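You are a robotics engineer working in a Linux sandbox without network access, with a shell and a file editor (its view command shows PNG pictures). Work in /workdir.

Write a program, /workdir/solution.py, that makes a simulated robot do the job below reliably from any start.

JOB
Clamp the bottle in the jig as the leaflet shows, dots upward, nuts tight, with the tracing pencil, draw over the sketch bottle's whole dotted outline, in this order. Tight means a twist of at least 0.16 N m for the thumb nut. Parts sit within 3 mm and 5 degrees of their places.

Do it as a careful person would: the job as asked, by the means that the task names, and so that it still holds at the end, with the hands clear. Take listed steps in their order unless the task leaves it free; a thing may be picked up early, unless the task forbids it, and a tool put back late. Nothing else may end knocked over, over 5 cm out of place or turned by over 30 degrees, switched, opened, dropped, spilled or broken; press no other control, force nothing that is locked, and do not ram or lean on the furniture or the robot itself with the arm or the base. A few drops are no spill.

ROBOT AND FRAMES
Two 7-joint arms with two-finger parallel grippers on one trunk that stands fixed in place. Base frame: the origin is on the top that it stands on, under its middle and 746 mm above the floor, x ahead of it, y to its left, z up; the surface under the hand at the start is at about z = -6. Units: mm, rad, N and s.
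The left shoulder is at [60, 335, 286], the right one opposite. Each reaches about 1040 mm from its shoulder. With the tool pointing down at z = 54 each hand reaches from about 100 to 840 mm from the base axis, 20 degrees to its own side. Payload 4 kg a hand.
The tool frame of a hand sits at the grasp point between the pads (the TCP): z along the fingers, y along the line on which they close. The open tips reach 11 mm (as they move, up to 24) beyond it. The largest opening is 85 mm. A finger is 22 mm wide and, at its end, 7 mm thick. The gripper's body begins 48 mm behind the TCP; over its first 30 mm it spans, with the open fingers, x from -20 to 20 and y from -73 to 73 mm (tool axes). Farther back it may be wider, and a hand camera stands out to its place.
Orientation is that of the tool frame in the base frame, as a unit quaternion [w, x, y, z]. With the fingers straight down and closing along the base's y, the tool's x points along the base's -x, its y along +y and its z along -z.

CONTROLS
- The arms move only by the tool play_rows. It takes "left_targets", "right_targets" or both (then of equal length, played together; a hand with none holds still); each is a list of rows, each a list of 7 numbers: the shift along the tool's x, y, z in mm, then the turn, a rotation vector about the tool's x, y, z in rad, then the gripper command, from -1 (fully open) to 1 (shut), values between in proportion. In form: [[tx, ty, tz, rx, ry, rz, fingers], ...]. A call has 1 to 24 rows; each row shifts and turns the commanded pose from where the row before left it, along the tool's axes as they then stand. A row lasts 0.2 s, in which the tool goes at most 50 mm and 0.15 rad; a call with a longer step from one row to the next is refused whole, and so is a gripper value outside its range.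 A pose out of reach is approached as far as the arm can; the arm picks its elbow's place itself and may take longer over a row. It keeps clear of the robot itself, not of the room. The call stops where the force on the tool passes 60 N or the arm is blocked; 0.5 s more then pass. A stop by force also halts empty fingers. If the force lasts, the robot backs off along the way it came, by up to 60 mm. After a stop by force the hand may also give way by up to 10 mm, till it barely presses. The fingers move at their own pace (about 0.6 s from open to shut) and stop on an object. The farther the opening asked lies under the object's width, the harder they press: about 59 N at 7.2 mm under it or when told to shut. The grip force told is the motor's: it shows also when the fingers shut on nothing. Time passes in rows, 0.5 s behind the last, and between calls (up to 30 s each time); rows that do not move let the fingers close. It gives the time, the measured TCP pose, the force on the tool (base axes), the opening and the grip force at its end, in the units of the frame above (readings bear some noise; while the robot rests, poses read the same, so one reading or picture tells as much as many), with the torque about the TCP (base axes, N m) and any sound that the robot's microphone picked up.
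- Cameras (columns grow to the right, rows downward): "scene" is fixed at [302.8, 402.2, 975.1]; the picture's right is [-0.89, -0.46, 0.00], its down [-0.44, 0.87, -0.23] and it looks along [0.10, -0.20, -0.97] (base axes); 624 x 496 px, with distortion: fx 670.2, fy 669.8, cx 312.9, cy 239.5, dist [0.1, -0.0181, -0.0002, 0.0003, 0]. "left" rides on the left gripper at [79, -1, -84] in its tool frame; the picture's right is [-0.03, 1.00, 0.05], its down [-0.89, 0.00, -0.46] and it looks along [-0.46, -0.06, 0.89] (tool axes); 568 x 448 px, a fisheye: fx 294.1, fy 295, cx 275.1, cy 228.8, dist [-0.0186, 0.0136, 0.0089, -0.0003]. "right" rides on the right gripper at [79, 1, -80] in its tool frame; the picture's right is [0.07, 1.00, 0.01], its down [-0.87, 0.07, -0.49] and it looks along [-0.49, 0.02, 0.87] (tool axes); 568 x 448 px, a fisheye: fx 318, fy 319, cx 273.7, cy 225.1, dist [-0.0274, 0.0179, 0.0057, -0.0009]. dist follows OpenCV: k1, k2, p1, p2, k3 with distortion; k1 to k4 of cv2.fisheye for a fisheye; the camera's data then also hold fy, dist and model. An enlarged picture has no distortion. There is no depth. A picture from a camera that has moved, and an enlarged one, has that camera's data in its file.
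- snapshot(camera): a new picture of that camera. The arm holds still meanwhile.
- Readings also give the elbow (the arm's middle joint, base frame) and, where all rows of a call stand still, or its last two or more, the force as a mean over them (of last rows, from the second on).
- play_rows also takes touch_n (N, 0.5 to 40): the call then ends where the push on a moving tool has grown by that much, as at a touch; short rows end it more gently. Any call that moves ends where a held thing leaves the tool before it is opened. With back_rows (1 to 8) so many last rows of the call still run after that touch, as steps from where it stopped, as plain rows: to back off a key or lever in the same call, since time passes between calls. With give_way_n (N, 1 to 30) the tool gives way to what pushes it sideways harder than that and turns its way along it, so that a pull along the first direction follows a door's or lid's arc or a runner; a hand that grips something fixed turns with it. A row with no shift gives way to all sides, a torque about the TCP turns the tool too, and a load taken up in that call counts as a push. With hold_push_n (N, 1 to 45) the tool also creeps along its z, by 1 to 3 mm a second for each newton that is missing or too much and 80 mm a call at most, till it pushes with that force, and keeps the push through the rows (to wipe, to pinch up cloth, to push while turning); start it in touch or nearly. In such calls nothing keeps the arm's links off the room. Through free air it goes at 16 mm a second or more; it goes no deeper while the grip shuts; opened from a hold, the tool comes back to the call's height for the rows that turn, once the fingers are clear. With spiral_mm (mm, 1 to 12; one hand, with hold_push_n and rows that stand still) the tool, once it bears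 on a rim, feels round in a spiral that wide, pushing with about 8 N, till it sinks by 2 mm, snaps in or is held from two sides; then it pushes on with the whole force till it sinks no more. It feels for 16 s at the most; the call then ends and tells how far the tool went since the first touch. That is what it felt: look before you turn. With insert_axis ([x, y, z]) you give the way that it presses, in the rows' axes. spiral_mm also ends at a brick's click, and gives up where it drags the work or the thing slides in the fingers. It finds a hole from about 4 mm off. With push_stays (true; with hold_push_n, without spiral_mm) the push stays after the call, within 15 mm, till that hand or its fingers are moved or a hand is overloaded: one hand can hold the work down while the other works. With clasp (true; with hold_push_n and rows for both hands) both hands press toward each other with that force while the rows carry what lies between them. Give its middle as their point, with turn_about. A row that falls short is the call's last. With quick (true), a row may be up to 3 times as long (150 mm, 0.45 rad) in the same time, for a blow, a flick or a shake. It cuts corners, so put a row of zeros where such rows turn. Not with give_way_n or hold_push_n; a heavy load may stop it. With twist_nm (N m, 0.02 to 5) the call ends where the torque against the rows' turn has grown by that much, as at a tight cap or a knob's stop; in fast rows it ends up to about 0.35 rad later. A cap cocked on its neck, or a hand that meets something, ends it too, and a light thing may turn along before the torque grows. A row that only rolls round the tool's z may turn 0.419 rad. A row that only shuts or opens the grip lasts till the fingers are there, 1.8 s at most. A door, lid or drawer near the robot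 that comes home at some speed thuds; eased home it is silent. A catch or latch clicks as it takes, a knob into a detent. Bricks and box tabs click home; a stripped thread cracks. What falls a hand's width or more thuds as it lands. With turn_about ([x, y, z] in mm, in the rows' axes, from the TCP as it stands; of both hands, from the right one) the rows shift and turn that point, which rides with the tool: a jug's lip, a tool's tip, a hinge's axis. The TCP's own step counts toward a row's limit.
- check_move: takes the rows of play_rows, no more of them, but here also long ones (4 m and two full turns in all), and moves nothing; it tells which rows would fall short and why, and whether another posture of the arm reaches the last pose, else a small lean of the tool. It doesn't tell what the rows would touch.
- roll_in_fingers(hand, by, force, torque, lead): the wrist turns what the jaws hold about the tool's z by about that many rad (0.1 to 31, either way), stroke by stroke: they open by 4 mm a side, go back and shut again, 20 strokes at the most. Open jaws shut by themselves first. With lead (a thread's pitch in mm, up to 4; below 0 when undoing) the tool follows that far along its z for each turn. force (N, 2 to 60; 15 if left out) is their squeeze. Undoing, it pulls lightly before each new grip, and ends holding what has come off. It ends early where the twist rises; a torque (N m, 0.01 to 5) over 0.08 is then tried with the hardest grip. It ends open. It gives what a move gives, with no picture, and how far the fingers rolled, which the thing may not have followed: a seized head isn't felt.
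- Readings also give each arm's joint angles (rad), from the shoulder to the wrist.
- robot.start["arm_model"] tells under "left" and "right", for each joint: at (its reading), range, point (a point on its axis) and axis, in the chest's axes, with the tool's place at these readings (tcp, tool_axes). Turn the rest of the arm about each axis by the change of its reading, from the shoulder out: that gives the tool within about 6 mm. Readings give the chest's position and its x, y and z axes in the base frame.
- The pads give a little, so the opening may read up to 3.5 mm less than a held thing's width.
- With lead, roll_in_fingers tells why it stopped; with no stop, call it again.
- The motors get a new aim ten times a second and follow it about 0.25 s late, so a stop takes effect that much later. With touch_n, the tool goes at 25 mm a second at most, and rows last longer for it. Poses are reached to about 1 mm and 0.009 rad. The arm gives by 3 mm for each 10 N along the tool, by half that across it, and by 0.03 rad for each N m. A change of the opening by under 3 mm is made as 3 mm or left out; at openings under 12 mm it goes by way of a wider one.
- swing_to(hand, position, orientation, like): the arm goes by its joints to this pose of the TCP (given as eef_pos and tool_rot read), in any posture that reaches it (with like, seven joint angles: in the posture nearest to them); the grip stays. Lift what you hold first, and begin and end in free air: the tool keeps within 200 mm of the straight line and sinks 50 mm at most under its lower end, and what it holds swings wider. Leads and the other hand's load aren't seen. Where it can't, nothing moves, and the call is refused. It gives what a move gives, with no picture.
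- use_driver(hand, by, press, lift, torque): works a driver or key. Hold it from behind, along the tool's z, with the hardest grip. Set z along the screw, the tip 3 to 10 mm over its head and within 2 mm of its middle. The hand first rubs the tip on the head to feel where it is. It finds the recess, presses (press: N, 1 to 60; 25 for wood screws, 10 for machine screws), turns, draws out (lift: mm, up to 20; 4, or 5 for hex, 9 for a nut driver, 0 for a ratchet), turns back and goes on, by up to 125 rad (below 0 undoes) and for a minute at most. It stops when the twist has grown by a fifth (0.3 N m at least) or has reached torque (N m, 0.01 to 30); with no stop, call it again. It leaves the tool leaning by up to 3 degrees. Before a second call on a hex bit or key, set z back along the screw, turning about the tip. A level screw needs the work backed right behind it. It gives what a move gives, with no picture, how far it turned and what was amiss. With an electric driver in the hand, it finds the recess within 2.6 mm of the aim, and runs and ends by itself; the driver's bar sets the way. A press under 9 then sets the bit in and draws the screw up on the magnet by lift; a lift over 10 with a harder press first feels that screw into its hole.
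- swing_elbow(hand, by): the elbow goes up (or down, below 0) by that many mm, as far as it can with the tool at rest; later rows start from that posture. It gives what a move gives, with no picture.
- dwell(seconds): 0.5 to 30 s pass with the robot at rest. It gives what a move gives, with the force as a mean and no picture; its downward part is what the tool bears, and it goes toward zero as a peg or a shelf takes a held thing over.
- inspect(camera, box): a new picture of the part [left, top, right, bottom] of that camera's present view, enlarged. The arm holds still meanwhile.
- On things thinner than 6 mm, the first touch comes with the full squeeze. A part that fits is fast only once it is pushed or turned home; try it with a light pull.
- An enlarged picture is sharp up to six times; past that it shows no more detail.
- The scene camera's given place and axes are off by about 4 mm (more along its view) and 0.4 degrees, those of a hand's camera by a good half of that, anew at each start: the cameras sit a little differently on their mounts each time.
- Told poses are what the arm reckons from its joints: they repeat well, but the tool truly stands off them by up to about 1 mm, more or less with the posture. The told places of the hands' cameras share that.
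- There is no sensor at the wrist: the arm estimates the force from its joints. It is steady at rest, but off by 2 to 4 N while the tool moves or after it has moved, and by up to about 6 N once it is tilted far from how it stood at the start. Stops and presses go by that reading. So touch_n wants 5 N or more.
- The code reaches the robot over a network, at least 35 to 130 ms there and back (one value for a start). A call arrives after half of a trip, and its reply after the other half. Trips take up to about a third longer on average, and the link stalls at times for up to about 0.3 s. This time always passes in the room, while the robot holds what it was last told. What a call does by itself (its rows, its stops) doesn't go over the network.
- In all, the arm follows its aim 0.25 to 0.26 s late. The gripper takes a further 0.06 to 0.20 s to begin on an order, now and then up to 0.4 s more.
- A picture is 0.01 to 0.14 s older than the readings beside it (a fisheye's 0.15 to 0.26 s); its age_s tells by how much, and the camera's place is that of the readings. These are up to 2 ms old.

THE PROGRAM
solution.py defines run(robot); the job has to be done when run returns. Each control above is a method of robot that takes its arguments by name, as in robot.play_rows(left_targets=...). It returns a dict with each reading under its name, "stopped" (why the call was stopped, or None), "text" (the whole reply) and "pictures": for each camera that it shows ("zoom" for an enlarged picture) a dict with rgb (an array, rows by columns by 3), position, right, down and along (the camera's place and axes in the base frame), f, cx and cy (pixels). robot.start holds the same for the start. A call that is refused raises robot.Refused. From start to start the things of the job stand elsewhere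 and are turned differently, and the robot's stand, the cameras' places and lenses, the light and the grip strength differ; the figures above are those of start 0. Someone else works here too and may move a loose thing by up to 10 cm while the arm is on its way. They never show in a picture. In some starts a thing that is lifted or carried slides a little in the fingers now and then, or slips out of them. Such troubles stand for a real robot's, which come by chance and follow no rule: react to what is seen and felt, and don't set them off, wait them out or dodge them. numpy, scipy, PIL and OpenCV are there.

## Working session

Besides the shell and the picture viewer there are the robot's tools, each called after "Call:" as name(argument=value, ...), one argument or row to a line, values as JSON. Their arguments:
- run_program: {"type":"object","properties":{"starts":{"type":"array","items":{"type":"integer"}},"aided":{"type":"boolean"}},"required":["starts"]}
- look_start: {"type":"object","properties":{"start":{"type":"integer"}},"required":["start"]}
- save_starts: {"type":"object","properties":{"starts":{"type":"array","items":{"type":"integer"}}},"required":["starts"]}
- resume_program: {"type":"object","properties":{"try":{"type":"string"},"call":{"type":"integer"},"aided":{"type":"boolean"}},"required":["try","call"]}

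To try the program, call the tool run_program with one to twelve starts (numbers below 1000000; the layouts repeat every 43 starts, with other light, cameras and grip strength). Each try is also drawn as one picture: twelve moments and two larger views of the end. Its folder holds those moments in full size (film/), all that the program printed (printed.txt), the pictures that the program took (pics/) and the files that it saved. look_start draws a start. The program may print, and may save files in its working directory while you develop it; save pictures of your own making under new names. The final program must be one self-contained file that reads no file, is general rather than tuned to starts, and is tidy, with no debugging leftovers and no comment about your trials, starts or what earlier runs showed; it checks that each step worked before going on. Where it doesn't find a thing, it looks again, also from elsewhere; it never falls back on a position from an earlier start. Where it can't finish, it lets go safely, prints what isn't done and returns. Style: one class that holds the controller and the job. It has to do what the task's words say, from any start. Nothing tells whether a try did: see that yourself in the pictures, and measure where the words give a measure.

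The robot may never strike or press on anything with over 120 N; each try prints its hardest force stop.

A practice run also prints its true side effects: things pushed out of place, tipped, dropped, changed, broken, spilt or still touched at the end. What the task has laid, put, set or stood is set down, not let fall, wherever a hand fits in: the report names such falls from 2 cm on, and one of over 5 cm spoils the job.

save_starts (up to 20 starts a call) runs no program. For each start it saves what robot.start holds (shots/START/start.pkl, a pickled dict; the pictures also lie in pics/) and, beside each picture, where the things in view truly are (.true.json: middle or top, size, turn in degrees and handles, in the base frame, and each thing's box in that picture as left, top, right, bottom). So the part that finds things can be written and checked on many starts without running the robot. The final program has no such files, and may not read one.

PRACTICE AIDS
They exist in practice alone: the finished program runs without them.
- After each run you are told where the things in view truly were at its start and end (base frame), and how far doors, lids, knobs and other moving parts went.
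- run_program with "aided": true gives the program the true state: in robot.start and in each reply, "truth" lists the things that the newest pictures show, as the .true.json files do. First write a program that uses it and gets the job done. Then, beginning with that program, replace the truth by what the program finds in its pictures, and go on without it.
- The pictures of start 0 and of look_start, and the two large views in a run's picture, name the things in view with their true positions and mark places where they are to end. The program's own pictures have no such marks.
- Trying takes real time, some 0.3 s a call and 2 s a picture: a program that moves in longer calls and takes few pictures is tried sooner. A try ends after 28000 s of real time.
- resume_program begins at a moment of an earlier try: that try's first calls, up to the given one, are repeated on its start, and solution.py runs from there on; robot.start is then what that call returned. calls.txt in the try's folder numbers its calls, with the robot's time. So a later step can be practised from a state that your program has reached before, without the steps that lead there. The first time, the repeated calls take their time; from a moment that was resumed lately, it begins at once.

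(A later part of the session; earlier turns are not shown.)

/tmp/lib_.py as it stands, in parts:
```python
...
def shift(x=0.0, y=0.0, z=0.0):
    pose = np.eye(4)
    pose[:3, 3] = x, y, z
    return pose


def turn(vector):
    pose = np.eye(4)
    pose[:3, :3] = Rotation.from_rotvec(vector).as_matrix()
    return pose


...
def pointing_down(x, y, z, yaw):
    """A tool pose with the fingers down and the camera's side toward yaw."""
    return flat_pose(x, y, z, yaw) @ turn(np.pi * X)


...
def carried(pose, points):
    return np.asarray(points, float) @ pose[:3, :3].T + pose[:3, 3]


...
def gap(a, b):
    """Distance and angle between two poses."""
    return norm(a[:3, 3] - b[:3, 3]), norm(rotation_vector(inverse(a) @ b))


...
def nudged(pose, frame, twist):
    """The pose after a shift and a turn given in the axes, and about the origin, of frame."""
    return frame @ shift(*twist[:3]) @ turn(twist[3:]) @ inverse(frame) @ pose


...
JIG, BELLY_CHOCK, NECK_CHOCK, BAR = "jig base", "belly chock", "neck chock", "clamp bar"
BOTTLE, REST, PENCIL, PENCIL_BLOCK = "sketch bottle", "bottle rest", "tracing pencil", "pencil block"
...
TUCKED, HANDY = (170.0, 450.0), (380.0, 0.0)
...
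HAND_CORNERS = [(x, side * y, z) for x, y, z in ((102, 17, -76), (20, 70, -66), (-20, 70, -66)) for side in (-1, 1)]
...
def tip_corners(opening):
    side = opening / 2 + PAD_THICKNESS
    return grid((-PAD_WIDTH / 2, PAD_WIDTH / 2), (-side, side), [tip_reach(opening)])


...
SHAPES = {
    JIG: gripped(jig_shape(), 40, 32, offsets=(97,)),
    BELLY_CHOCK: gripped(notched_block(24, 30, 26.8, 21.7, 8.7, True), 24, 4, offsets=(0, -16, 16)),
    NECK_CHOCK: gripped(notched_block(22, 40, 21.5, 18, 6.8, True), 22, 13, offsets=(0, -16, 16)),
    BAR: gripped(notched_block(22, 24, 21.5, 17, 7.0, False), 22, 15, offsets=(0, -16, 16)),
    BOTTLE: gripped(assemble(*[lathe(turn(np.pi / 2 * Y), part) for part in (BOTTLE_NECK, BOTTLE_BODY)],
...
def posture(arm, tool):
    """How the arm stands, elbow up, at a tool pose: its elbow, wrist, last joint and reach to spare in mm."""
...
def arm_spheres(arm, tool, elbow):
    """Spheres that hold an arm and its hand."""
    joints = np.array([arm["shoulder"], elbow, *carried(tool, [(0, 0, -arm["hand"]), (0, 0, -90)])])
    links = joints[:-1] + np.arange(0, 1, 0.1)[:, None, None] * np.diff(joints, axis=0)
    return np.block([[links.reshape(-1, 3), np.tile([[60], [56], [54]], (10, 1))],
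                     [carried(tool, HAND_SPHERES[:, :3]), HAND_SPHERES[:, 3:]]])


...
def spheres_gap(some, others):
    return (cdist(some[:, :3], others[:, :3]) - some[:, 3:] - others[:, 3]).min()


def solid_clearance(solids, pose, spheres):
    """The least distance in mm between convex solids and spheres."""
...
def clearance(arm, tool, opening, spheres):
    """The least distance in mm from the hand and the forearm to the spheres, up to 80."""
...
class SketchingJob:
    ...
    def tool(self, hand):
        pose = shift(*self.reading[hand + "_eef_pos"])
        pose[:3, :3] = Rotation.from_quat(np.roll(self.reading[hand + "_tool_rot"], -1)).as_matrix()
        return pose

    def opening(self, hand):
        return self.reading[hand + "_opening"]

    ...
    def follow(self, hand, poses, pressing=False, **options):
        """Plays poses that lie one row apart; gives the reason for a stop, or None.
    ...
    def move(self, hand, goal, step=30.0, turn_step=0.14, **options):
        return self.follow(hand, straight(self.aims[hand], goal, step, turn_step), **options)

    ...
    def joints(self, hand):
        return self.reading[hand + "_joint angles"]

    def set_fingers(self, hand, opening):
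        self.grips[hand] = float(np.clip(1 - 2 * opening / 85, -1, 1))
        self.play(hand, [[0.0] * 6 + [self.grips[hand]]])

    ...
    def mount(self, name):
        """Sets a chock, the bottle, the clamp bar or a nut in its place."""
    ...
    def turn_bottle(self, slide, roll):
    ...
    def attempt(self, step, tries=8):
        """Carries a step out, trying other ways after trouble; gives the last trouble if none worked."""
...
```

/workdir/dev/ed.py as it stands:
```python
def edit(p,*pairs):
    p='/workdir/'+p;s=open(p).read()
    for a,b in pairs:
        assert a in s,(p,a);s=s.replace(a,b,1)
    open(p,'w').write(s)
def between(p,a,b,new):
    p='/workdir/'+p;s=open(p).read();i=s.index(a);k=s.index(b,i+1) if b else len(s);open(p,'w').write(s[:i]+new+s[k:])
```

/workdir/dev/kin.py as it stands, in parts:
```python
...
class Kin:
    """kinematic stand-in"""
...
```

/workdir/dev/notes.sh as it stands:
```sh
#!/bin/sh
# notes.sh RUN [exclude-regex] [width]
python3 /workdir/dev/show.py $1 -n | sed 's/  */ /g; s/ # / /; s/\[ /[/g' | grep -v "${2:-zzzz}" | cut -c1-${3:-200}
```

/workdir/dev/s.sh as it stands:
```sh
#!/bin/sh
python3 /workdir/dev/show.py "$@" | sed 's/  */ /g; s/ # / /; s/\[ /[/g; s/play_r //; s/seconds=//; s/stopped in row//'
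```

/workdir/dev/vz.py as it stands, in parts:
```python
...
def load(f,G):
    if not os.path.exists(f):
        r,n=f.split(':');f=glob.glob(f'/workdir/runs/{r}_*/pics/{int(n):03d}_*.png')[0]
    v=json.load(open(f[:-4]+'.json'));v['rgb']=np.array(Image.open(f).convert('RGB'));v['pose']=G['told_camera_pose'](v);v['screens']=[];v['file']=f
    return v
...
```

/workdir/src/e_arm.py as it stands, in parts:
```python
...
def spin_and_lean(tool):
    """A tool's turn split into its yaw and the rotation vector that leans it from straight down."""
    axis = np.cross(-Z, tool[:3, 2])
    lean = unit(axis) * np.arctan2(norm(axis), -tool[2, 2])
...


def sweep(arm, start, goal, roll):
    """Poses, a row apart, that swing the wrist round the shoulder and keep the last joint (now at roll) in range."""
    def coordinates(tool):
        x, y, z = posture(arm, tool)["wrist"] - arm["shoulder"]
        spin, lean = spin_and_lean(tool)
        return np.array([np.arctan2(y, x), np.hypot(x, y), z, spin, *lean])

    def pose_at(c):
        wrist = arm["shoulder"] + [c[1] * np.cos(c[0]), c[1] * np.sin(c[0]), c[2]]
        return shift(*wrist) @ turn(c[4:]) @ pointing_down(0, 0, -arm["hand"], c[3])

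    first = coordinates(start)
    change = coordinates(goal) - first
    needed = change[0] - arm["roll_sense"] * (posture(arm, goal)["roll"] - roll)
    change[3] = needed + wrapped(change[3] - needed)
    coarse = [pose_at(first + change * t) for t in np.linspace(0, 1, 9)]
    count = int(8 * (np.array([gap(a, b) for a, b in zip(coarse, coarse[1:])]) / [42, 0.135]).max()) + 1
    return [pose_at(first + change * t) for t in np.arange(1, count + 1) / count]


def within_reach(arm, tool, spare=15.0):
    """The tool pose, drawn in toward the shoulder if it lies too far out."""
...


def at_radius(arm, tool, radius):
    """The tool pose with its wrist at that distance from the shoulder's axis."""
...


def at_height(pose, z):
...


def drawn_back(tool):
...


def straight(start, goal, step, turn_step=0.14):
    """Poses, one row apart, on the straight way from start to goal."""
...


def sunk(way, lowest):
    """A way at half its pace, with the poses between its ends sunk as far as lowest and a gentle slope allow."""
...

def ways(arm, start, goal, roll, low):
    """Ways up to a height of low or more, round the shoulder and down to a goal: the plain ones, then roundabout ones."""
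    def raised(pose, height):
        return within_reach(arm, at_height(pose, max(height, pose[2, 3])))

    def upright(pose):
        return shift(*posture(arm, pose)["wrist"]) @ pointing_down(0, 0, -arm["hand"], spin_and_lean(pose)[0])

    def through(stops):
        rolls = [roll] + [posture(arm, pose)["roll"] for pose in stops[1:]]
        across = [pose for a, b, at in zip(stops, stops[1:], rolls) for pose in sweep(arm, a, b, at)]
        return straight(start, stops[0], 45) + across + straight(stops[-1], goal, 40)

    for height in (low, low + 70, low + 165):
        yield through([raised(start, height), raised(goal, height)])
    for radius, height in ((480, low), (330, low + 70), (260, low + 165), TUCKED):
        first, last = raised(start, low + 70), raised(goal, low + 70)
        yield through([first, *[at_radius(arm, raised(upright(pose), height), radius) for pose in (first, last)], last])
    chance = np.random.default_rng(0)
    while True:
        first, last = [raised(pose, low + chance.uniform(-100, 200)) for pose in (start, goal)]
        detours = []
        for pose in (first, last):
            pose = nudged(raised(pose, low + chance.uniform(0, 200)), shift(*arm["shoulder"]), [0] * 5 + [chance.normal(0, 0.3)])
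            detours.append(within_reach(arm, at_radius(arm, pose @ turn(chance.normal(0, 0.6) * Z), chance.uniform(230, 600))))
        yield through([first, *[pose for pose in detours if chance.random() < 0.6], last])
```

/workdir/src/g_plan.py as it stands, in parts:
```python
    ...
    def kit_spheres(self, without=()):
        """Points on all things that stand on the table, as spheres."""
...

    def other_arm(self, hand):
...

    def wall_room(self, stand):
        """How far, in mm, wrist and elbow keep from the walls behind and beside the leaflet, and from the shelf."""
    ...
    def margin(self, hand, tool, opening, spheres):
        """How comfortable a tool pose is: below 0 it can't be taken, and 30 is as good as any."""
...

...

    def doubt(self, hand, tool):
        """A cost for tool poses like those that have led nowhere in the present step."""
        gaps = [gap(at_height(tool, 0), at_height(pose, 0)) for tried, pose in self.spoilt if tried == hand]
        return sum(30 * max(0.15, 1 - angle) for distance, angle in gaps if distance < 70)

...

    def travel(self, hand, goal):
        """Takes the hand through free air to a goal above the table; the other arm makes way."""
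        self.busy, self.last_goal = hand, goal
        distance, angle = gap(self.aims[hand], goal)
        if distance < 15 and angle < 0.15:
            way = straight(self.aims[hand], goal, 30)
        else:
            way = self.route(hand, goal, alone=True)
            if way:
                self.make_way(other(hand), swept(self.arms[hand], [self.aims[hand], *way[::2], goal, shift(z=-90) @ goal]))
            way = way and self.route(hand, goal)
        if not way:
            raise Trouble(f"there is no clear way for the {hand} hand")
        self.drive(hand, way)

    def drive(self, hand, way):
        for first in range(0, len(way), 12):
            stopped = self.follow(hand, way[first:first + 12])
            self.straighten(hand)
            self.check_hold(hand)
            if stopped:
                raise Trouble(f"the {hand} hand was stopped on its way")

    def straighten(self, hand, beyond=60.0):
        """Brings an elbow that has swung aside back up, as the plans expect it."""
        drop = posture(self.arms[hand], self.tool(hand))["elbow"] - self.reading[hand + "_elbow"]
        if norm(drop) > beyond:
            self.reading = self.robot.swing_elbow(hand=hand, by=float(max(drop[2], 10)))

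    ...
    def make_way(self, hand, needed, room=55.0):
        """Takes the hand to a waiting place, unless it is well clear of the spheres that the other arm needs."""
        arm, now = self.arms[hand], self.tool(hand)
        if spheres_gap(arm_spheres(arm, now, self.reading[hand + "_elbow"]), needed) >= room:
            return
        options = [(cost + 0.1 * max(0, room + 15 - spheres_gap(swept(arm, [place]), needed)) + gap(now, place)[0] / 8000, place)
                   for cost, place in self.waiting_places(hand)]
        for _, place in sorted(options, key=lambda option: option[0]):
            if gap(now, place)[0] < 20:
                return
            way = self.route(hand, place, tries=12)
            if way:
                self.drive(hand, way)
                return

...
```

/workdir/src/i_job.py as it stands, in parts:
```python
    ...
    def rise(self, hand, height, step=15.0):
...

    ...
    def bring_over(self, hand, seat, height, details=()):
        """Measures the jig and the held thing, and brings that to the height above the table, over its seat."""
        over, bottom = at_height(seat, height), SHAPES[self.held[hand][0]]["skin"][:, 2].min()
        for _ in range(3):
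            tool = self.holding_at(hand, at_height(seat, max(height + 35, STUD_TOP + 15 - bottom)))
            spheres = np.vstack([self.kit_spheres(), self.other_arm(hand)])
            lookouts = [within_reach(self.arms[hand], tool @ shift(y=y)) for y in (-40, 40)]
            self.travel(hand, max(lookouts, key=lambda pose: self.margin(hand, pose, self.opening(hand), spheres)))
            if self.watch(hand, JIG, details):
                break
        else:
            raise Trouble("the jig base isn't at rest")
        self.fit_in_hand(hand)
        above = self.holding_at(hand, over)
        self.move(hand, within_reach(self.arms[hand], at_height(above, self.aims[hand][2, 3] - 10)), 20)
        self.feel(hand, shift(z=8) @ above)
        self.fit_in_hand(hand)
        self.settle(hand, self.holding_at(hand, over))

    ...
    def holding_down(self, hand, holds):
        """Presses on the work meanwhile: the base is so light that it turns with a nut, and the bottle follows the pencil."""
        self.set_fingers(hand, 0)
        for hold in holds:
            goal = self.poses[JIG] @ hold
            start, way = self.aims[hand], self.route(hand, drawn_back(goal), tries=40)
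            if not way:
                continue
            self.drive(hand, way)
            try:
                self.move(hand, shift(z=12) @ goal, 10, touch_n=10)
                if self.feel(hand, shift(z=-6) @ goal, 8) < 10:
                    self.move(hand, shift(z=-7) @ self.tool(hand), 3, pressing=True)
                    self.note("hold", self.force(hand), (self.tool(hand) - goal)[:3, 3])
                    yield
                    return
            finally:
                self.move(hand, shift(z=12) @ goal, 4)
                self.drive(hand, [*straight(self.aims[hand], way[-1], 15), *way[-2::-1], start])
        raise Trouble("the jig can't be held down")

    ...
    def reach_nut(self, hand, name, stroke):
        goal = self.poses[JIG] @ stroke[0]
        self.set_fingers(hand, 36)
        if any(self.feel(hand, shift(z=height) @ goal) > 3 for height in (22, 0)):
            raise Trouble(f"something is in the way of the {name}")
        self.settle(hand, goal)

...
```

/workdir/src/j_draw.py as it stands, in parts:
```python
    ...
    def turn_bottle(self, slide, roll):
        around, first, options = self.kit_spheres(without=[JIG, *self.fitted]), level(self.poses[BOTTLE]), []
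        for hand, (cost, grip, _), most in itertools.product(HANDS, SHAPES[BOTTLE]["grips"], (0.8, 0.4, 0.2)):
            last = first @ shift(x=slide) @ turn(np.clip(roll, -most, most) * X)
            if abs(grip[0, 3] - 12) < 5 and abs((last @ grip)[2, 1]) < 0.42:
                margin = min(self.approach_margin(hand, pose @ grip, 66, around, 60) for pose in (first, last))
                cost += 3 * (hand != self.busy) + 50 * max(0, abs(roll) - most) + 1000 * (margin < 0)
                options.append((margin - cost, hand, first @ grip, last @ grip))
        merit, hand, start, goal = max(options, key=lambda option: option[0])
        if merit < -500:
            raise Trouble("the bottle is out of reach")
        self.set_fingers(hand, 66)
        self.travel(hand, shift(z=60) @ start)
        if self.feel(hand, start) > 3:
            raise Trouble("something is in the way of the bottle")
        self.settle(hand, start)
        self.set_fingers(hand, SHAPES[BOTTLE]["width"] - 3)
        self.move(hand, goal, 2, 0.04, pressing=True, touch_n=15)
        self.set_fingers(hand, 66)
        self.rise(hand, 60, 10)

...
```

View /workdir/runs/039_start294/film.png

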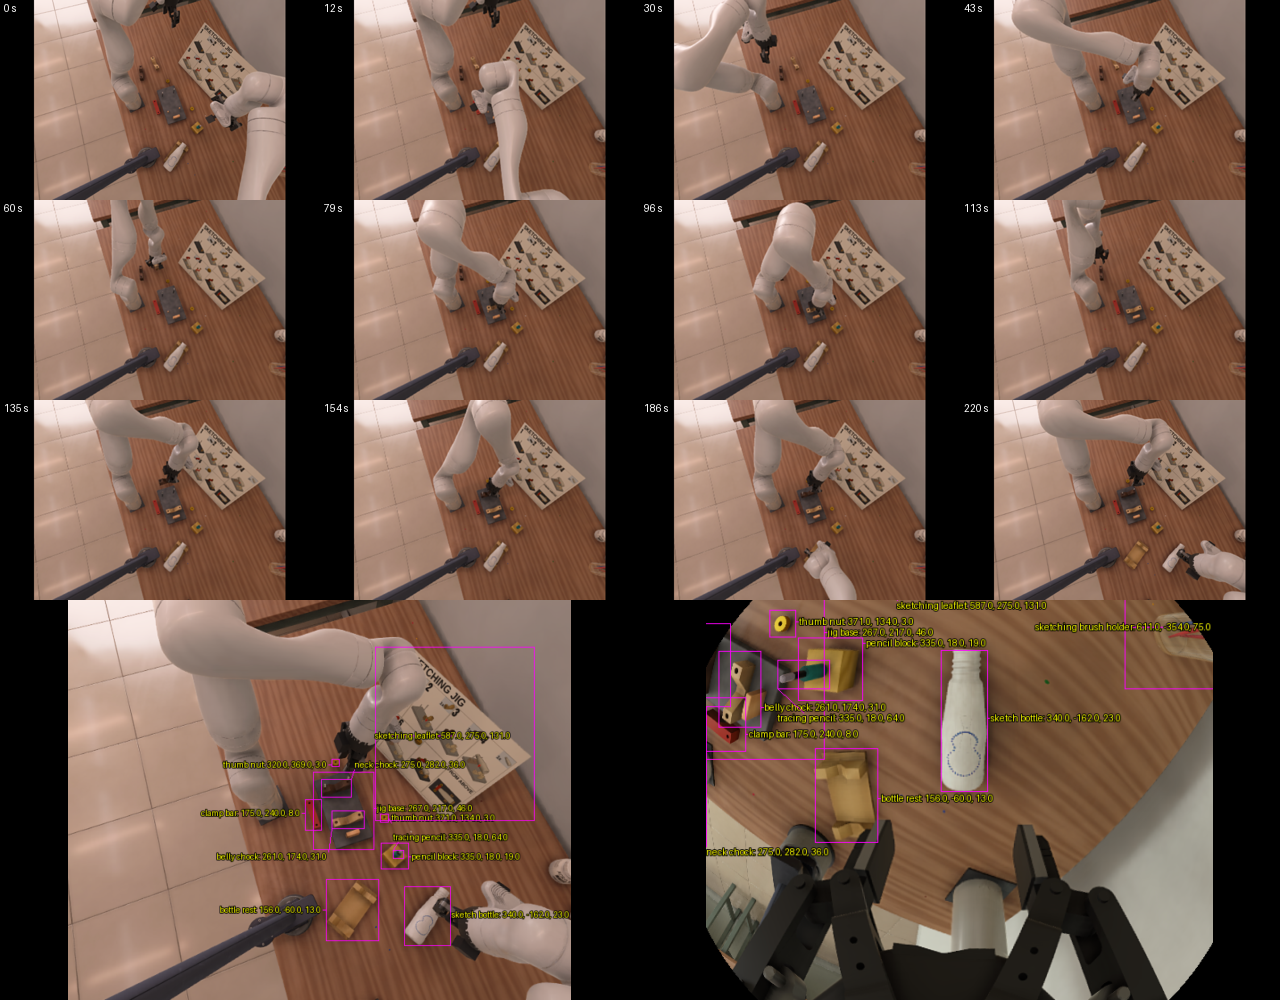

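```bash
cd /workdir/dev && export OMP_NUM_THREADS=1; cat > why.py <<'E'
from kin import *
def rooms(j,hand,tool,alone=True):
    arm,kit=j.arms[hand],j.kit_spheres();nb=j.other_arm(hand)[:1 if alone else None];name,ih=j.held.get(hand,(None,None));st=posture(arm,tool)
    return np.array([clearance(arm,tool,j.opening(hand),kit),solid_clearance(SHAPES[name]['solids'],tool@ih,np.vstack([kit,nb])) if name else 80,25+j.wall_room(st),spheres_gap(arm_spheres(arm,tool,st['elbow']),nb)-8,10*st['spare'],500*(arm['limits'][6]-abs(st['roll']))]).round()
class Why(Blind):
    def route(s,h,g,alone=False,**k):
        t=time.time();w=super().route(h,g,alone,**k)
        if not w and not k:print('NOWAY',h,'alone' if alone else 'both','start',rooms(s,h,s.aims[h],alone),'goal',rooms(s,h,g,alone),g[:3,3],'%.1fs'%(time.time()-t))
        return w
    def dump(s):pass
def blind(f,cls=Why):
    st=pickle.load(open('/workdir/runs/'+f,'rb'));R=Kin(0);R.start=st.pop('start');st.pop('x');j=R.j=cls.__new__(cls);vars(j).update(st);j.robot=R
    R.r=dict(j.reading);R.r['stopped']=None;j.log=[];j.info=[];j.step='x';return j
if __name__=='__main__':
    j=blind('039_start276/trouble1.pkl');print(j.attempt(lambda:j.turn_bottle(1,.06),2),j.log,j.robot.worst)
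    j=blind('039_start294/trouble1.pkl');print(j.attempt(lambda:j.mount(BOTTLE),2),j.log,j.robot.worst)
E
python3 why.py; ./s.sh 039_start259 1205 1220 -j | cut -c1-330
```

```text
NOWAY right alone start [  42.   80.   44.  474. 1562.  866.] goal [  24.   80.  272.  152.  747. 1303.] [323.47 258.08 121.8 ] 1.2s
NOWAY right alone start [  42.   80.   44.  474. 1562.  866.] goal [  24.   80.  272.  152.  747. 1303.] [323.47 258.08 121.8 ] 1.2s
there is no clear way for the right hand ['[xx: r way for the right hand]', '[xx: r way for the right hand]'] (42, 'x', 'trunk', '<module>>attempt><lambda>>turn_bottle')
NOWAY right alone start [  26.   30.  327.  284.  503. 1115.] goal [  -0.   25.  372.   68. 1443. 1435.] [224.45 212.67 142.49] 0.0s
NOWAY right alone start [  37.   61.  269.  273.  784. 1117.] goal [  -0.   25.  372.   68. 1443. 1435.] [224.45 212.67 142.49] 0.0s
there is no clear way for the right hand ['[xx: r way for the right hand]', '[xx: r way for the right hand]'] (25, 'x', 'trunk', 'attempt>recover>rise>move')
1205 l t1693.3 [214.3,50.5,158.0] F[0.6,-0.7,0.5] o16.8/41 q[0.35,0.22,-0.57,2.26,-0.19,0.56,-0.41]
1206 dwell l 0.5 t1694.3 [214.1,50.1,158.0] F[0.9,-1.4,0.6] o16.8/40 q[0.35,0.22,-0.57,2.26,-0.19,0.56,-0.41]
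1207 tip pics/1274_zoom.png [285. 286.]
1208 skin pics/1275_zoom.png
1208 register [-0.37 -0.21 -0.39 -0.43 -0.19 -0.39] [0.59 -0.08 66.69] [-0.41 -5.02]
1208 blank 0
1209 l t1695.5 [214.5,50.5,173.3] F[1.3,2.0,1.0] o16.8/41 q[0.33,0.18,-0.58,2.24,-0.21,0.62,-0.40]
1210 l t1697.0 [193.6,10.0,173.8] F[1.6,-1.0,0.4] o16.8/41 q[0.50,0.23,-0.57,2.18,-0.14,0.60,-0.61]
1211 r t1698.6 [177.2,-57.2,109.7] F[1.7,0.8,1.3] o0.0/31 q[-2.33,-0.62,-2.51,2.39,-1.13,1.16,-0.07]
1212 r t1702.3 [209.7,-172.7,314.0] F[0.4,-0.1,3.3] o0.0/31 q[-2.15,0.15,-2.44,2.03,-0.29,1.41,-1.08]
1213 r t1706.0 [109.5,-493.1,449.3] F[1.0,1.5,2.0] o0.0/31 q[-2.62,0.66,-2.50,1.64,0.42,2.01,-1.59]
1214 swing_ r by=62.786631242292856 t1707.5 [109.6,-493.2,449.4] F[0.8,1.7,2.4] o0.0/31 q[-2.98,0.52,-2.48,1.64,0.33,1.91,-1.25] {'right hand out of reach, approached as far as the arm can': 'row 1'}
1215 r t1708.7 [20.0,-495.0,449.3] F[0.9,-1.9,0.5] o0.0/30 q[-3.06,0.69,-2.51,1.64,0.43,2.05,-1.48] {'right hand out of reach, approached as far as the arm can': 'row 3 (row 3: joint 1, 6 at its end (1 is at the shoulder); short by 22.0 mm and 0.07 rad)'}
1216 swing_ r by=72.37605342555776 t1709.5 [20.8,-494.8,449.2] F[0.7,-1.6,0.0] o0.0/31 q[-3.06,0.69,-2.51,1.64,0.43,2.05,-1.48] {'right hand out of reach, approached as far as the arm can': 'row 1'}
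1216 TROUBLE the right hand was stopped on its way
1217 dwell r 0.5 t1710.6 [20.8,-494.8,449.2] F[0.6,-1.7,-0.1] o0.0/31 q[-3.06,0.69,-2.51,1.64,0.43,2.05,-1.48]
1217 saved trouble3.pkl
1218 dwell r 1.5 t1712.6 [20.8,-494.8,449.2] F[0.6,-1.6,0.1] o0.0/31 q[-3.06,0.69,-2.51,1.64,0.43,2.05,-1.48]
1218 STEP tracing the outline 1713
1219 l t1716.1 [299.8,-137.3,111.5] F[1.6,1.1,-0.8] o16.8/40 q[0.93,0.70,-0.23,1.54,0.14,0.88,-1.10]
1220 l t1717.4 [328.6,-190.7,136.6] F[2.6,-0.4,-0.1] o16.8/41 q[1.01,0.81,-0.17,1.20,0.14,1.15,-1.19]
```

```bash
cd /workdir/dev && cat > joints.py <<'E'
import json,glob,sys,numpy as np
np.set_printoptions(precision=2,suppress=True,linewidth=200)
for d in sorted(glob.glob('/workdir/runs/%s*'%sys.argv[1])):
    L=[e for e in map(json.loads,open(d+'/spy.jsonl')) if 'r' in e and 'left_joint angles' in e['r']]
    print(d[-3:],*[np.abs([e['r'][h+'_joint angles'] for e in L]).max(0)[[0,2,4,6]] for h in('left','right')],sum(any('out of reach' in k for k in e['r']) for e in L if e['call']=='play_rows'))
    if '-v' in sys.argv:
      for a,b in zip(L,L[1:]):
        if b['call']=='swing_elbow':
            h=b['kw']['hand'];q=np.array(a['r'][h+'_joint angles'])
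            if abs(q[2])>.8:print('   ',b['n'],round(b['kw']['by']),q[:3],np.array(b['r'][h+'_joint angles'])[:3])
E
python3 joints.py 039 -v; ./s.sh 039_start259 -j | grep -E "^[0-9]+ (swing_ )?r " | awk '{split($NF,a,","); if (a[3]+0<-0.9 && a[3]+0>-2.3) print}' | cut -c1-130 | awk 'NR%3==1' | head -20; python3 -c "
import pickle;s=pickle.load(open('/workdir/shots/0/start.pkl','rb'));print(s['arm_model']['right'])"
```

```text
259 [2.11 1.22 0.9  2.57] [3.06 2.71 1.16 2.78] 1
    259 10 [-1.26  0.18  1.09] [-1.82  0.12  0.42]
    263 16 [-0.14  0.34 -1.03] [ 0.11  0.24 -0.67]
    265 38 [ 1.    0.69 -0.86] [ 1.33  0.54 -0.29]
    475 10 [-0.15  0.32 -0.83] [-0.05  0.28 -0.67]
    477 24 [ 0.57  0.44 -1.04] [ 0.96  0.29 -0.43]
    485 10 [-0.67  0.21  1.1 ] [-0.93  0.16  0.76]
    487 10 [-1.39  0.18  1.2 ] [-2.11  0.11  0.34]
    515 25 [-1.27 -0.4   0.87] [-1.88 -0.23  0.55]
    541 50 [-1.11 -0.49 -1.05] [-0.54 -0.18 -0.94]
    543 55 [ 0.12  0.87 -0.89] [ 0.46  0.69 -0.26]
    638 10 [-1.17  0.21  1.22] [-1.33  0.17  1.  ]
    889 27 [-1.6  -0.34 -1.48] [-1.72 -0.12 -1.81]
    891 43 [-2.18 -0.58 -2.08] [-2.62 -0.4  -2.71]
    1214 63 [-2.62  0.66 -2.5 ] [-2.98  0.52 -2.48]
    1216 72 [-3.06  0.69 -2.51] [-3.06  0.69 -2.51]
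262 [1.71 0.89 1.59 2.5 ] [1.88 1.09 0.75 2.51] 0
    60 11 [ 0.13  0.3  -0.94] [ 0.31  0.24 -0.7 ]
    223 54 [-0.52 -0.53 -0.86] [ 0.39 -0.22 -0.57]
    370 20 [-0.37 -0.38  0.81] [-0.83 -0.26  0.56]
    699 28 [-0.26 -0.43  0.85] [-0.79 -0.27  0.59]
    1242 21 [ 0.61  0.5  -0.89] [ 0.87  0.4  -0.41]
265 [1.66 0.86 0.98 2.46] [2.14 1.3  1.12 2.55] 0
    358 10 [-1.31  0.21  1.3 ] [-1.46  0.15  1.08]
    667 45 [-0.62  0.61  1.12] [-1.06  0.42  0.44]
270 [1.53 0.91 0.82 2.4 ] [3.02 2.98 0.97 2.65] 0
    52 12 [0.18 0.42 0.82] [0.04 0.38 0.58]
    138 70 [-1.33 -0.82 -2.06] [-1.79 -0.58 -2.86]
    156 29 [-1.56 -0.82 -2.44] [-1.8  -0.74 -2.94]
    185 12 [-1.73 -0.61 -2.64] [-1.82 -0.59 -2.78]
    187 10 [-1.73 -0.4  -2.62] [-1.91 -0.37 -2.85]
    189 10 [-1.77 -0.39 -2.63] [-2.   -0.35 -2.92]
    202 46 [-1.64 -0.86 -2.31] [-1.98 -0.73 -2.93]
    204 21 [-1.84 -1.   -2.53] [-1.98 -0.95 -2.92]
    232 18 [-1.76 -0.98 -2.51] [-1.85 -0.95 -2.83]
    242 10 [-2.14 -0.38 -2.47] [-2.3  -0.34 -2.72]
    244 10 [-2.35  0.31 -2.53] [-2.84  0.26 -2.81]
    246 10 [-2.72  0.36 -2.75] [-2.72  0.36 -2.75]
    351 18 [-1.87 -0.8  -2.54] [-2.   -0.75 -2.85]
    353 19 [-2.1 -1.  -2.6] [-2.21 -0.96 -2.9 ]
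    378 16 [-1.92 -1.07 -2.61] [-1.99 -1.05 -2.84]
    410 17 [-2.13 -1.12 -2.57] [-2.22 -1.08 -2.9 ]
    426 18 [-1.79 -0.91 -2.63] [-1.92 -0.87 -2.89]
    428 13 [-1.66 -0.72 -2.67] [-1.79 -0.69 -2.91]
    454 21 [-1.65 -0.78 -2.4 ] [-1.79 -0.72 -2.85]
    456 17 [-1.71 -0.84 -2.43] [-1.8  -0.81 -2.78]
    458 18 [-1.73 -1.01 -2.5 ] [-1.83 -0.97 -2.9 ]
    480 20 [-1.71 -1.1  -2.55] [-1.8  -1.06 -2.84]
    813 26 [-1.72 -0.91 -2.17] [-1.82 -0.85 -2.74]
    816 20 [-1.7  -0.86 -2.55] [-1.86 -0.81 -2.93]
    828 42 [-1.6  -0.99 -2.35] [-1.87 -0.88 -2.96]
    980 36 [-1.8  -0.94 -2.29] [-1.99 -0.85 -2.86]
    990 21 [-1.86 -1.08 -2.46] [-1.94 -1.04 -2.83]
    1003 18 [-1.76 -0.97 -2.52] [-1.87 -0.93 -2.87]
    1013 10 [-2.15 -0.38 -2.48] [-2.27 -0.35 -2.66]
    1015 10 [-2.38  0.3  -2.53] [-3.02  0.25 -2.92]
    1042 10 [-1.85 -0.45 -2.61] [-1.99 -0.41 -2.82]
    1044 10 [-1.62 -0.68 -2.76] [-1.75 -0.65 -2.98]
    1414 11 [-1.76 -0.51 -2.61] [-1.87 -0.49 -2.78]
    1417 11 [-2.28  0.41 -2.54] [-2.55  0.35 -2.66]
    1419 10 [-2.53  0.39 -2.66] [-2.89  0.35 -2.82]
273 [2.42 0.8  1.06 2.6 ] [1.88 0.6  0.37 2.39] 0
    40 59 [-0.85 -0.58 -0.8 ] [ 0.05 -0.28 -0.47]
275 [1.69 1.35 0.87 2.43] [1.71 1.42 0.91 2.47] 0
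    27 10 [ 0.87 -0.19  0.92] [-0.19 -0.08  0.03]
    39 15 [-0.49  0.27  1.42] [-0.65  0.17  1.14]
    41 10 [-0.76  0.19  1.22] [-1.27  0.11  0.59]
    53 10 [-0.77 -0.22  0.83] [-1.25 -0.15  0.47]
    187 10 [-0.28  0.22  1.06] [-0.5   0.18  0.78]
    192 10 [ 0.45  0.24 -0.92] [ 0.72  0.18 -0.57]
    330 10 [-0.56  0.23  1.35] [-0.65  0.18  1.19]
    332 10 [-0.76  0.19  1.23] [-1.21  0.11  0.67]
    419 13 [-0.46  0.4   0.84] [-0.62  0.35  0.6 ]
    588 10 [-0.21 -0.26  0.9 ] [-0.36 -0.21  0.81]
    590 10 [-0.7   0.21  1.3 ] [-0.88  0.14  1.05]
276 [1.46 1.4  0.46 2.4 ] [1.75 0.83 0.33 2.29] 0
    58 11 [-0.86  0.23  1.4 ] [-0.96  0.17  1.23]
    60 10 [-1.11  0.21  1.29] [-1.34  0.13  0.98]
    126 10 [ 1.42 -0.18 -0.83] [ 1.42 -0.18 -0.83]
    131 10 [0.61 0.35 0.81] [0.43 0.31 0.56]
280 [1.08 0.61 1.18 2.3 ] [1.45 1.26 0.74 2.9 ] 0
    47 27 [0.07 0.67 0.9 ] [-0.16  0.59  0.38]
    220 10 [-0.15  0.28 -0.85] [ 0.02  0.23 -0.62]
    222 25 [ 0.2   0.51 -0.89] [ 0.49  0.39 -0.46]
283 [1.36 0.54 1.49 2.48] [0.86 0.94 1.02 2.51] 0
    30 10 [ 0.37 -0.21 -0.94] [ 0.67 -0.15 -0.74]
287 [2.86 3.01 0.92 2.68] [1.25 1.16 1.53 2.61] 0
    46 66 [-2.36 -0.64 -1.7 ] [-2.83 -0.33 -2.66]
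    48 10 [-2.62 -0.35 -2.42] [-2.8  -0.31 -2.68]
    50 10 [-2.6  -0.33 -2.48] [-2.79 -0.3  -2.74]
    52 23 [-2.64 -0.67 -2.38] [-2.85 -0.59 -2.82]
    60 49 [-1.83 -0.7  -2.09] [-2.28 -0.52 -2.9 ]
    62 10 [-1.82 -0.41 -2.57] [-2.   -0.38 -2.82]
    71 19 [-2.16 -0.88 -2.6 ] [-2.3  -0.83 -2.89]
    84 14 [-2.1  -0.7  -2.63] [-2.23 -0.66 -2.87]
    86 11 [-2.04 -0.56 -2.65] [-2.14 -0.54 -2.81]
    88 10 [-2.01 -0.5  -2.68] [-2.17 -0.47 -2.91]
    120 24 [-1.7  -0.58 -2.37] [-2.02 -0.48 -2.87]
    122 28 [-1.55 -0.74 -2.43] [-1.8  -0.65 -2.86]
    124 19 [-1.57 -0.75 -2.58] [-1.74 -0.7  -2.88]
    140 22 [-1.84 -0.73 -2.53] [-2.06 -0.67 -2.9 ]
    142 14 [-2.14 -0.65 -2.61] [-2.29 -0.61 -2.86]
    443 33 [-2.44 -0.84 -2.37] [-2.68 -0.75 -2.91]
    445 23 [-2.5  -0.9  -2.55] [-2.67 -0.85 -2.9 ]
    578 17 [-2.54 -0.81 -2.6 ] [-2.66 -0.77 -2.86]
    613 28 [-2.55 -0.96 -2.44] [-2.73 -0.9  -2.91]
    748 10 [-2.65 -0.93 -2.71] [-2.7  -0.92 -2.84]
    841 16 [-2.52 -1.08 -2.53] [-2.58 -1.05 -2.79]
    857 35 [-2.03 -0.83 -2.4 ] [-2.28 -0.73 -2.87]
    859 14 [-1.91 -0.54 -2.53] [-2.08 -0.49 -2.79]
    1189 17 [-2.33 -0.95 -2.63] [-2.46 -0.91 -2.92]
    1191 14 [-2.5  -1.04 -2.62] [-2.58 -1.01 -2.87]
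    1216 18 [-1.67 -0.47 -2.36] [-1.92 -0.4  -2.74]
    1226 17 [-1.9  -0.56 -2.49] [-2.13 -0.5  -2.84]
    1249 12 [-1.86 -0.49 -2.55] [-2.   -0.46 -2.78]
    1258 10 [-1.95 -0.44 -2.69] [-2.13 -0.41 -2.96]
291 [1.34 0.5  1.03 2.43] [1.84 1.09 0.67 2.56] 0
    365 12 [-0.7   0.3  -1.09] [-0.54  0.23 -0.84]
    367 10 [-0.54  0.23 -0.84] [ 0.08  0.14 -0.08]
294 [0.88 0.75 0.43 2.61] [1.23 0.73 0.44 2.31] 0
262 r t367.5 [361.2,-89.9,248.8] F[2.6,0.5,2.6] o42.0/0 q[-0.14,0.34,-1.03,1.83,0.35,1.06,1.02]
888 r t1406.6 [209.6,-132.3,276.1] F[0.6,0.5,4.1] o0.0/32 q[-1.60,-0.34,-1.48,2.11,-0.68,1.61,-0.48]
{'at': [0.85364, 0.47229, -0.0295, 1.42384, 0.01466, 1.2439, 2.25706], 'range': [[-3.05433, 3.05433], [-2.19911, 2.19911], [-3.05433, 3.05433], [0.03491, 2.53073], [-3.05433, 3.05433], [-2.04204, 2.04204], [-3.05433, 3.05433]], 'point': [[60.0, -330.0, -128.3], [64.1, -333.5, 0.0], [131.8, -265.6, 187.4], [189.8, -189.4, 374.8], [310.0, -32.6, 308.3], [373.5, 45.2, 274.5], [373.6, 45.5, 107.0]], 'axis': [[0.0, 0.0, 1.0], [-0.7536, 0.6573, 0.0], [-0.299, -0.3429, -0.8905], [-0.7706, 0.6372, 0.0134], [-0.6006, -0.733, 0.3194], [-0.7736, 0.6337, -0.0004], [-0.0015, -0.0012, 1.0]], 'slides': [False, False, False, False, False, False, False], 'tcp': [373.8, 45.7, -35.0], 'tool_axes': [[-1.0, -0.0001, -0.0015], [-0.0001, 1.0, 0.0012], [0.0015, 0.0012, -1.0]]}
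```

```bash
cd /workdir/dev && export OMP_NUM_THREADS=1; python3 - <<'E'
from ed import *
between('src/e_arm.py','def ways(arm',None,'''def plain_ways(arm, start, goal, low):
    """Ways up to a height of low or more, round the shoulder and down to a goal, the shortest first."""
    def raised(pose, height):
        return within_reach(arm, at_height(pose, max(height, pose[2, 3])))

    def upright(pose):
        return shift(*posture(arm, pose)["wrist"]) @ pointing_down(0, 0, -arm["hand"], spin_and_lean(pose)[0])

    def through(stops):
        across = [pose for a, b in zip(stops, stops[1:]) for pose in sweep(arm, a, b)]
        return straight(start, stops[0], 45) + across + straight(stops[-1], goal, 40)

    for height in (low, low + 70, low + 165):
        yield through([raised(start, height), raised(goal, height)])
    for radius, height in ((480, low), (330, low + 70), (260, low + 165), TUCKED):
        first, last = raised(start, low + 70), raised(goal, low + 70)
        yield through([first, *[at_radius(arm, raised(upright(pose), height), radius) for pose in (first, last)], last])


def winding_way(arm, start, goal, low, is_free, effort):
    """A way of free poses, found by growing random trees from both ends till they meet; or None."""
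    def toward(pose, target):
        way, floor = sweep(arm, pose, target), min(start[2, 3], goal[2, 3], low) - 5
        free = list(itertools.takewhile(lambda tool: tool[2, 3] > floor and is_free(tool), way))
        return free, len(free) == len(way)

    def grow(tree, target):
        branch = min(tree, key=lambda way: np.square((way[-1] - target) * [100, 100, 250, 1]).sum())
        free, reached = toward(branch[-1], target)
        tree += [branch + free[:count] for count in range(len(free), 0, -3)]
        return branch + free, reached

    chance, trees = np.random.default_rng(0), ([[start]], [[goal]])
    for count in range(effort):
        own, opposite = trees[::(-1) ** count]
        azimuth, spin, radius, height = chance.uniform((-2.4, -2.6, 170, low), (2.4, 2.6, 650, low + 280))
        target = shift(*arm["shoulder"][:2]) @ turn(azimuth * Z) @ pointing_down(radius, 0, height, spin)
        if count % 3:
            pose = own[chance.integers(len(own))][-1]
            target = nudged(pose, shift(*pose[:3, 3]), chance.normal((0, 0, 40, 0, 0, 0), (60, 60, 50, 0.15, 0.15, 0.4)))
        branch, _ = grow(own, target)
        rest, met = grow(opposite, branch[-1])
        if met:
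            way = (branch + rest[-2::-1])[::(-1) ** count]
            for _ in range(25):
                first, last = np.sort(chance.choice(len(way), 2, replace=False))
                free, reached = toward(way[first], way[last])
                if reached and len(free) < last - first:
                    way[first + 1:last + 1] = free
            return way[1:]
    return None
''')
edit('src/e_arm.py',('def sweep(arm, start, goal, roll):','def sweep(arm, start, goal):'),('keep the last joint (now at roll) in range','keep the last joint in range'),
('(posture(arm, goal)["roll"] - roll)','(posture(arm, goal)["roll"] - posture(arm, start)["roll"])'))
between('src/g_plan.py','    def route(','    def travel(','''    def rooms(self, hand, tool, kit, neighbour):
        """The room, in mm, that a hand and its load have at a pose: from things, table, walls, other arm and joint limits."""
        arm, stand = self.arms[hand], posture(self.arms[hand], tool)
        things, corners = clearance(arm, tool, self.opening(hand), kit), [*HAND_CORNERS, *tip_corners(self.opening(hand))]
        if hand in self.held:
            name, in_hand = self.held[hand]
            things = min(things, solid_clearance(SHAPES[name]["solids"], tool @ in_hand, np.vstack([kit, neighbour])))
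            corners = np.vstack([corners, carried(in_hand, SHAPES[name]["skin"])])
        return np.array([things, carried(tool, corners)[:, 2].min() - self.table, 25 + self.wall_room(stand),
                         spheres_gap(arm_spheres(arm, tool, stand["elbow"]), neighbour) - 8,
                         10 * stand["spare"], 200 * (arm["limits"][6] - abs(stand["roll"]))])

    def route(self, hand, goal, alone=False, effort=300):
        """Poses, one row apart, on a roomy way to a goal, or None; alone leaves the other arm out of account."""
        arm, start, low = self.arms[hand], self.aims[hand], self.table + 180 + 40 * (hand in self.held)
        rooms = partial(self.rooms, hand, kit=self.kit_spheres(), neighbour=self.other_arm(hand)[:1 if alone else None])
        ends = [(start, rooms(start) - 2), (goal, rooms(goal) - 2)]
        least = np.minimum(ends[0][1], 0.4)

        def is_free(lack, tool):
            wanted = np.minimum(*[room + 0.15 * gap(end, tool)[0] for end, room in ends]).clip(None, 22)
            return (rooms(tool) >= (wanted - lack).clip(least)).all()

        def lowest(tool):
            """A load is carried low, so that it can't fall far."""
            wanted, z = rooms(tool).clip(None, 22) - 2, tool[2, 3]
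            while (rooms(at_height(tool, z - 10)) >= wanted.clip(least)).all():
                z -= 10
            return z

        for lack in (1, 8, 15, 22) if is_free(22, goal) else ():
            free = partial(is_free, lack)
            way = next((way for way in plain_ways(arm, start, goal, low) if all(map(free, way[::-4] + way))), None)
            way = way or winding_way(arm, start, goal, low, free, effort * (lack > 1))
            if way:
                return sunk([start, *way], lowest) if hand in self.held else way
        return None

''')
edit('src/g_plan.py',('self.route(hand, place, tries=12)','self.route(hand, place, effort=20)'),
('''        for first in range(0, len(way), 12):
            stopped = self.follow(hand, way[first:first + 12])
            self.straighten(hand)
''','''        for first in range(0, len(way), 7):
            stopped = self.follow(hand, way[first:first + 7])
            self.straighten(hand, 60 * (abs(self.joints(hand)[2]) < 0.5))
'''),('def straighten(self, hand, beyond=60.0):','def straighten(self, hand, beyond):'),('by=float(max(drop[2], 10))','by=float(max(drop[2], 0) + 40)'))
edit('src/i_job.py',('drawn_back(goal), tries=40)','drawn_back(goal), effort=60)'),
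('''            lookouts = [within_reach(self.arms[hand], tool @ shift(y=y)) for y in (-40, 40)]
            self.travel(hand, max(lookouts, key=lambda pose: self.margin(hand, pose, self.opening(hand), spheres)))
''','''            lookouts = [within_reach(self.arms[hand], tool @ shift(y=y)) for y in (-40, 40, -20, 20, 0)]
            self.travel(hand, max(lookouts, key=lambda pose: min(12, *rooms(pose)) - self.doubt(hand, pose, 10)))
'''),('''            spheres = np.vstack([self.kit_spheres(), self.other_arm(hand)])
''','''            rooms = partial(self.rooms, hand, kit=self.kit_spheres(), neighbour=self.other_arm(hand)[:1])
'''),
('''                self.set_fingers(hand, 36)
                self.move(hand, self.poses[JIG] @ stroke[len(stroke) // 2])
        self.rise(hand, 75)''','''                self.set_fingers(hand, 36)
                self.rise(hand, 20)
                self.move(hand, shift(z=20) @ self.poses[JIG] @ stroke[len(stroke) // 2])
        self.rise(hand, 55)'''))
edit('src/g_plan.py',('def doubt(self, hand, tool):','def doubt(self, hand, tool, within=70.0):'),('if distance < 70)','if distance < within)'))
edit('src/j_draw.py',('options.append((margin - cost, hand, first @ grip, last @ grip))','options.append((margin - cost - self.doubt(hand, first @ grip), hand, first @ grip, last @ grip))'))
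E
time python3 why.py;  time python3 kin.py 100 1 5 9 11 | cut -c1-300
```

```text
None [] (14, 'x', 'trunk', 'turn_bottle>travel>travel>drive')
None [] (18, 'x', 'trunk', 'mount>bring_over>feel>move')
1/100 sim 495 cpu 30 r27/9/B r23/9/B l2 worst -7 upset first thumb nut 0 REACH(fitti the belly chock roll)*2
5/100 sim 514 cpu 26 l27/9/B l21/9/B r4 worst (-17, 'tightening t', 'arm', 'attempt>screw>rise>move') upset neck chock 1 relay clamp bar -7 relay clamp bar 15
9/100 sim 571 cpu 28 r22/9/B r27/9/B r4 worst (-11, 'tightening t', 'arm', 'screw>__enter__>holding_down>move') upset tracing pencil 0
11/100 sim 465 cpu 45 r19/9/B r9/5/B r-7 worst -4 upset neck chock 1 relay neck chock 19 relay neck chock 30 [fittig the neck chock: ar way for the left hand] relay neck chock 24
real	0m4.203s
user	0m3.694s
sys	0m0.491s

real	1m15.332s
user	2m8.166s
sys	0m0.171s
```

```bash
cd /workdir/dev && export OMP_NUM_THREADS=1; (nohup sh -c 'python3 kin.py 1 > /tmp/kin1.txt 2>&1; python3 kin.py 101 > /tmp/kin101.txt 2>&1' >/dev/null 2>&1 &); ./notes.sh 039_start262 | awk '/ draw /{f=1} f' | grep -v "skin\|sight" | cut -c1-150 | head -80
```

```text
713 draw right 17.374411970094116 [0. -0. -1.] [0.59 0.34 -0.73] [-35.32 -4.23 106.71]
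732 hold [3.4 0.8 8.6] [0.85 -0.06 -1.01]
735 tip pics/793_zoom.png [288. 271.]
736 register [-0.33 0.15 -0.21 -0.42 0.1 -0.51] [1.08 -0.07 68.34] [-0.96 -0.13]
761 touch [-0.3 -0.2 -0.4 -0.5 -0.5 -0.5 -0.5 -0.3 -0.4 -0.5 -0.4 -0.5 -0.8 -0.8 -0.7 -0.7 -0.7 -0.6 -0.6 0.1 0.1 0.1 2.8 2.7] -2.0
773 touch [0.7 0.2 0.3 0.2 -0. 0.1 1.6 1.4 2.9 3.1] 0.1
799 trace [2.6 0.1 1.8 2.1 4.1 2.5 3. 2.5 5.2 3. 5. 2.8 3.1 0.5 3.6 2.2 2.2 1.3 2.4 2.6 2.7 2. 3.6 4. 0.8 3.3 3.2]
799 miss [0.28 0.73 1.15]
803 tip pics/862_zoom.png [285. 288.]
804 register [2.08 0.12 -0.46 2.16 0.17 -0.57] [2.04 -0.01 66.46] [-1.87 -4.67]
804 blank 605
815 touch [-0. -0.1 -0.1 -0.6 -0.6 -0.4 -0.7 -0.6 1.9 1.8] 0.1
840 trace [2.6 4. 3.7 3.9 -0.9 1.7 0.9 2.2 2.2 2.2 2.7 2.6 2.2 2. 1.5 2. 4.5 3.7 2.3 2.5 1.9 1.8 3.4 2. 2.6 2.1]
840 miss [0.25 0.53 0.83]
844 tip pics/904_zoom.png [285. 288.]
845 register [-0.23 -0.98 0. -0.6 -1.2 0.12] [2. -0.01 66.57] [-2.63 -5.44]
845 blank 394
855 touch [0.2 0.4 0. -0. 0.1 0.2 0.1 2.1 2.7] 0.2
874 trace [2.6 0.5 1.2 1. 1. 2.3 2.2 1.9 1.6 3.2 3. 2.9 4.4 3.6 2.4 4.9 3.4 2.6 2.7 2.2]
874 miss [0.17 0.45 0.97]
878 tip pics/938_zoom.png [286. 287.]
879 register [-2.72 0.48 -0.15 -3.31 0.13 -0.18] [1.98 0.06 66.8 ] [-0.87 -5.11]
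879 blank 394
890 touch [0.5 0.7 0.8 0.8 0.8 0.7 2.3 2.1 3.6 3.7] -0.4
907 trace [2.6 4.2 4.5 4.3 3.8 3. -0.6 1.4 0.4 1.6 1. 1.6 2.4 3.3 2.2 2.2 2.7 2. ]
907 miss [0.35 0.51 0.71]
911 tip pics/971_zoom.png [286. 287.]
912 register [1.65 0.34 0.18 2.03 0.56 0.13] [2.21 0.07 66.38] [-1.46 -5.48]
912 blank 394
922 touch [-0.5 -0.4 0. 0. 0.1 0.1 -0. 2.6 2.5] 0.1
949 trace [2.6 -0. 1. 1.2 2.8 2.7 2.1 1.9 2.4 2.7 5.2 4.6 4.2 3.2 2.1 3.4 2.9 4.2 2.8 1.8 0.5 3.9 4.1 1.9 3. 0.1 4.8 4.5]
949 miss [0.25 0.72 1.46]
953 tip pics/1014_zoom.png [285. 288.]
954 register [1.48 -1.53 -0.39 1.93 -1.26 -0.42] [2.04 -0.01 66.46] [-3.41 -5.02]
954 blank 394
962 touch [1.2 1.1 1.1 1.1 1.1 2.8 2.8] 0.2
987 trace [2.6 4.9 -0.9 -1.3 0.8 1.4 3.8 2.7 1.7 3. 3.3 1.6 2.1 2. 2.3 3. 2.2 3.4 1.9 1.2 2.4 2.3 2.4 3.7 2.2 2. ]
987 miss [0.2 0.51 0.73]
991 tip pics/1053_zoom.png [284. 289.]
992 register [-0.86 -0.56 0.5 -1.31 -0.84 0.44] [1.88 -0.09 66.66] [-3.29 -5.66]
992 blank 392
1002 touch [0.8 0.8 0.8 0.7 0.6 0.4 0.5 2.5 3.4] 0.0
1021 trace [2.6 -0.1 1. 0.5 2. 1.6 1.5 1.9 3.5 3.6 3.7 3.9 3.6 3.5 1.7 7.1 5.6 0.5 3.1 3.6]
1021 miss [0.4 1.36 1.82]
1025 tip pics/1087_zoom.png [292. 289.]
1026 register [-0.58 1.47 -0.46 -0.52 1.5 -0.39] [1.83 0.02 66.69] [-1.81 -5.21]
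1026 blank 232
1036 touch [-0.3 -0.4 -0.4 -0.4 -0.4 -0.2 -0.1 2.4 2.5] 0.0
1054 trace [2.6 3.7 3.1 3.3 2.6 -0.1 1.4 0.8 2. 2.2 2.4 1.9 1.7 2.2 2.6 3.2 2.2 2.7 1.7]
1054 miss [0.18 0.38 0.65]
1058 tip pics/1120_zoom.png [286. 285.]
1059 register [0.58 0.13 0.23 0.61 0.15 0.16] [1.93 0.07 66.71] [-2.07 -5.61]
1059 blank 151
1071 touch [-0.7 -0.8 -0.9 -0.9 -0.8 -0.8 -0.7 0.7 0.8 0.9 2.1] -0.0
1097 trace [3.6 2.4 3.1 2.9 3.4 3. 4.3 4. 5.8 5.5 2.4 5.1 4.2 4.8 5.4 1. 3.6 3.1 0.2 4.9 4.5 3.4 3.3 4.1 3.9 4.7 5.9]
1097 miss [0.28 0.62 0.91]
1101 tip pics/1164_zoom.png [285. 290.]
1102 register [0.9 -1.54 -0.16 1.24 -1.33 -0.29] [1.76 -0.01 66.68] [-3.62 -5.06]
1102 blank 151
1113 touch [0.8 0.9 0.6 0.6 -0. 0. 1.6 1.6 2.8 5.3] 0.1
1140 trace [3.6 1.3 1.6 1.5 3. 2.8 1.9 3.9 3.7 3.8 3.7 5.1 2.9 5.1 4.3 3.2 1.3 6. 4.9 5.7 3.4 0.4 2.1 6.1 2.9 4.9 3.3 3.2]
1140 miss [0.28 0.73 1.19]
1144 tip pics/1208_zoom.png [284. 286.]
1145 register [2.48 -0.76 0.04 3.54 -0.09 0.13] [1.43 -0.08 66.81] [-5.4 -3.85]
1145 blank 151
1156 touch [-0.7 -0.8 -0.6 -0.6 -1.2 -1.3 -0.6 -0.7 1.3 2. ] -0.1
1181 trace [3.6 2. 2.2 2.7 4.7 3.9 1.7 4. 3.3 3.6 4.2 4.1 4.6 5. 4.6 6. 5.7 4.8 2.3 0.8 3.3 2.8 4.4 4.5 0.8 5.2]
1181 miss [0.2 0.47 1.27]
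1185 tip pics/1249_zoom.png [291. 288.]
1186 register [0.29 -0.93 -0.07 0.26 -0.95 0.18] [1.29 -0.04 66.74] [-6.34 -4.78]
1186 blank 0
1197 STEP putting the pencil back 1491
1226 STEP checking the bottle 1520
1234 bottle 44 -0.4 -5.1
1261 bottle 44 -0.3 -0.0
1263 saved end.pkl
```

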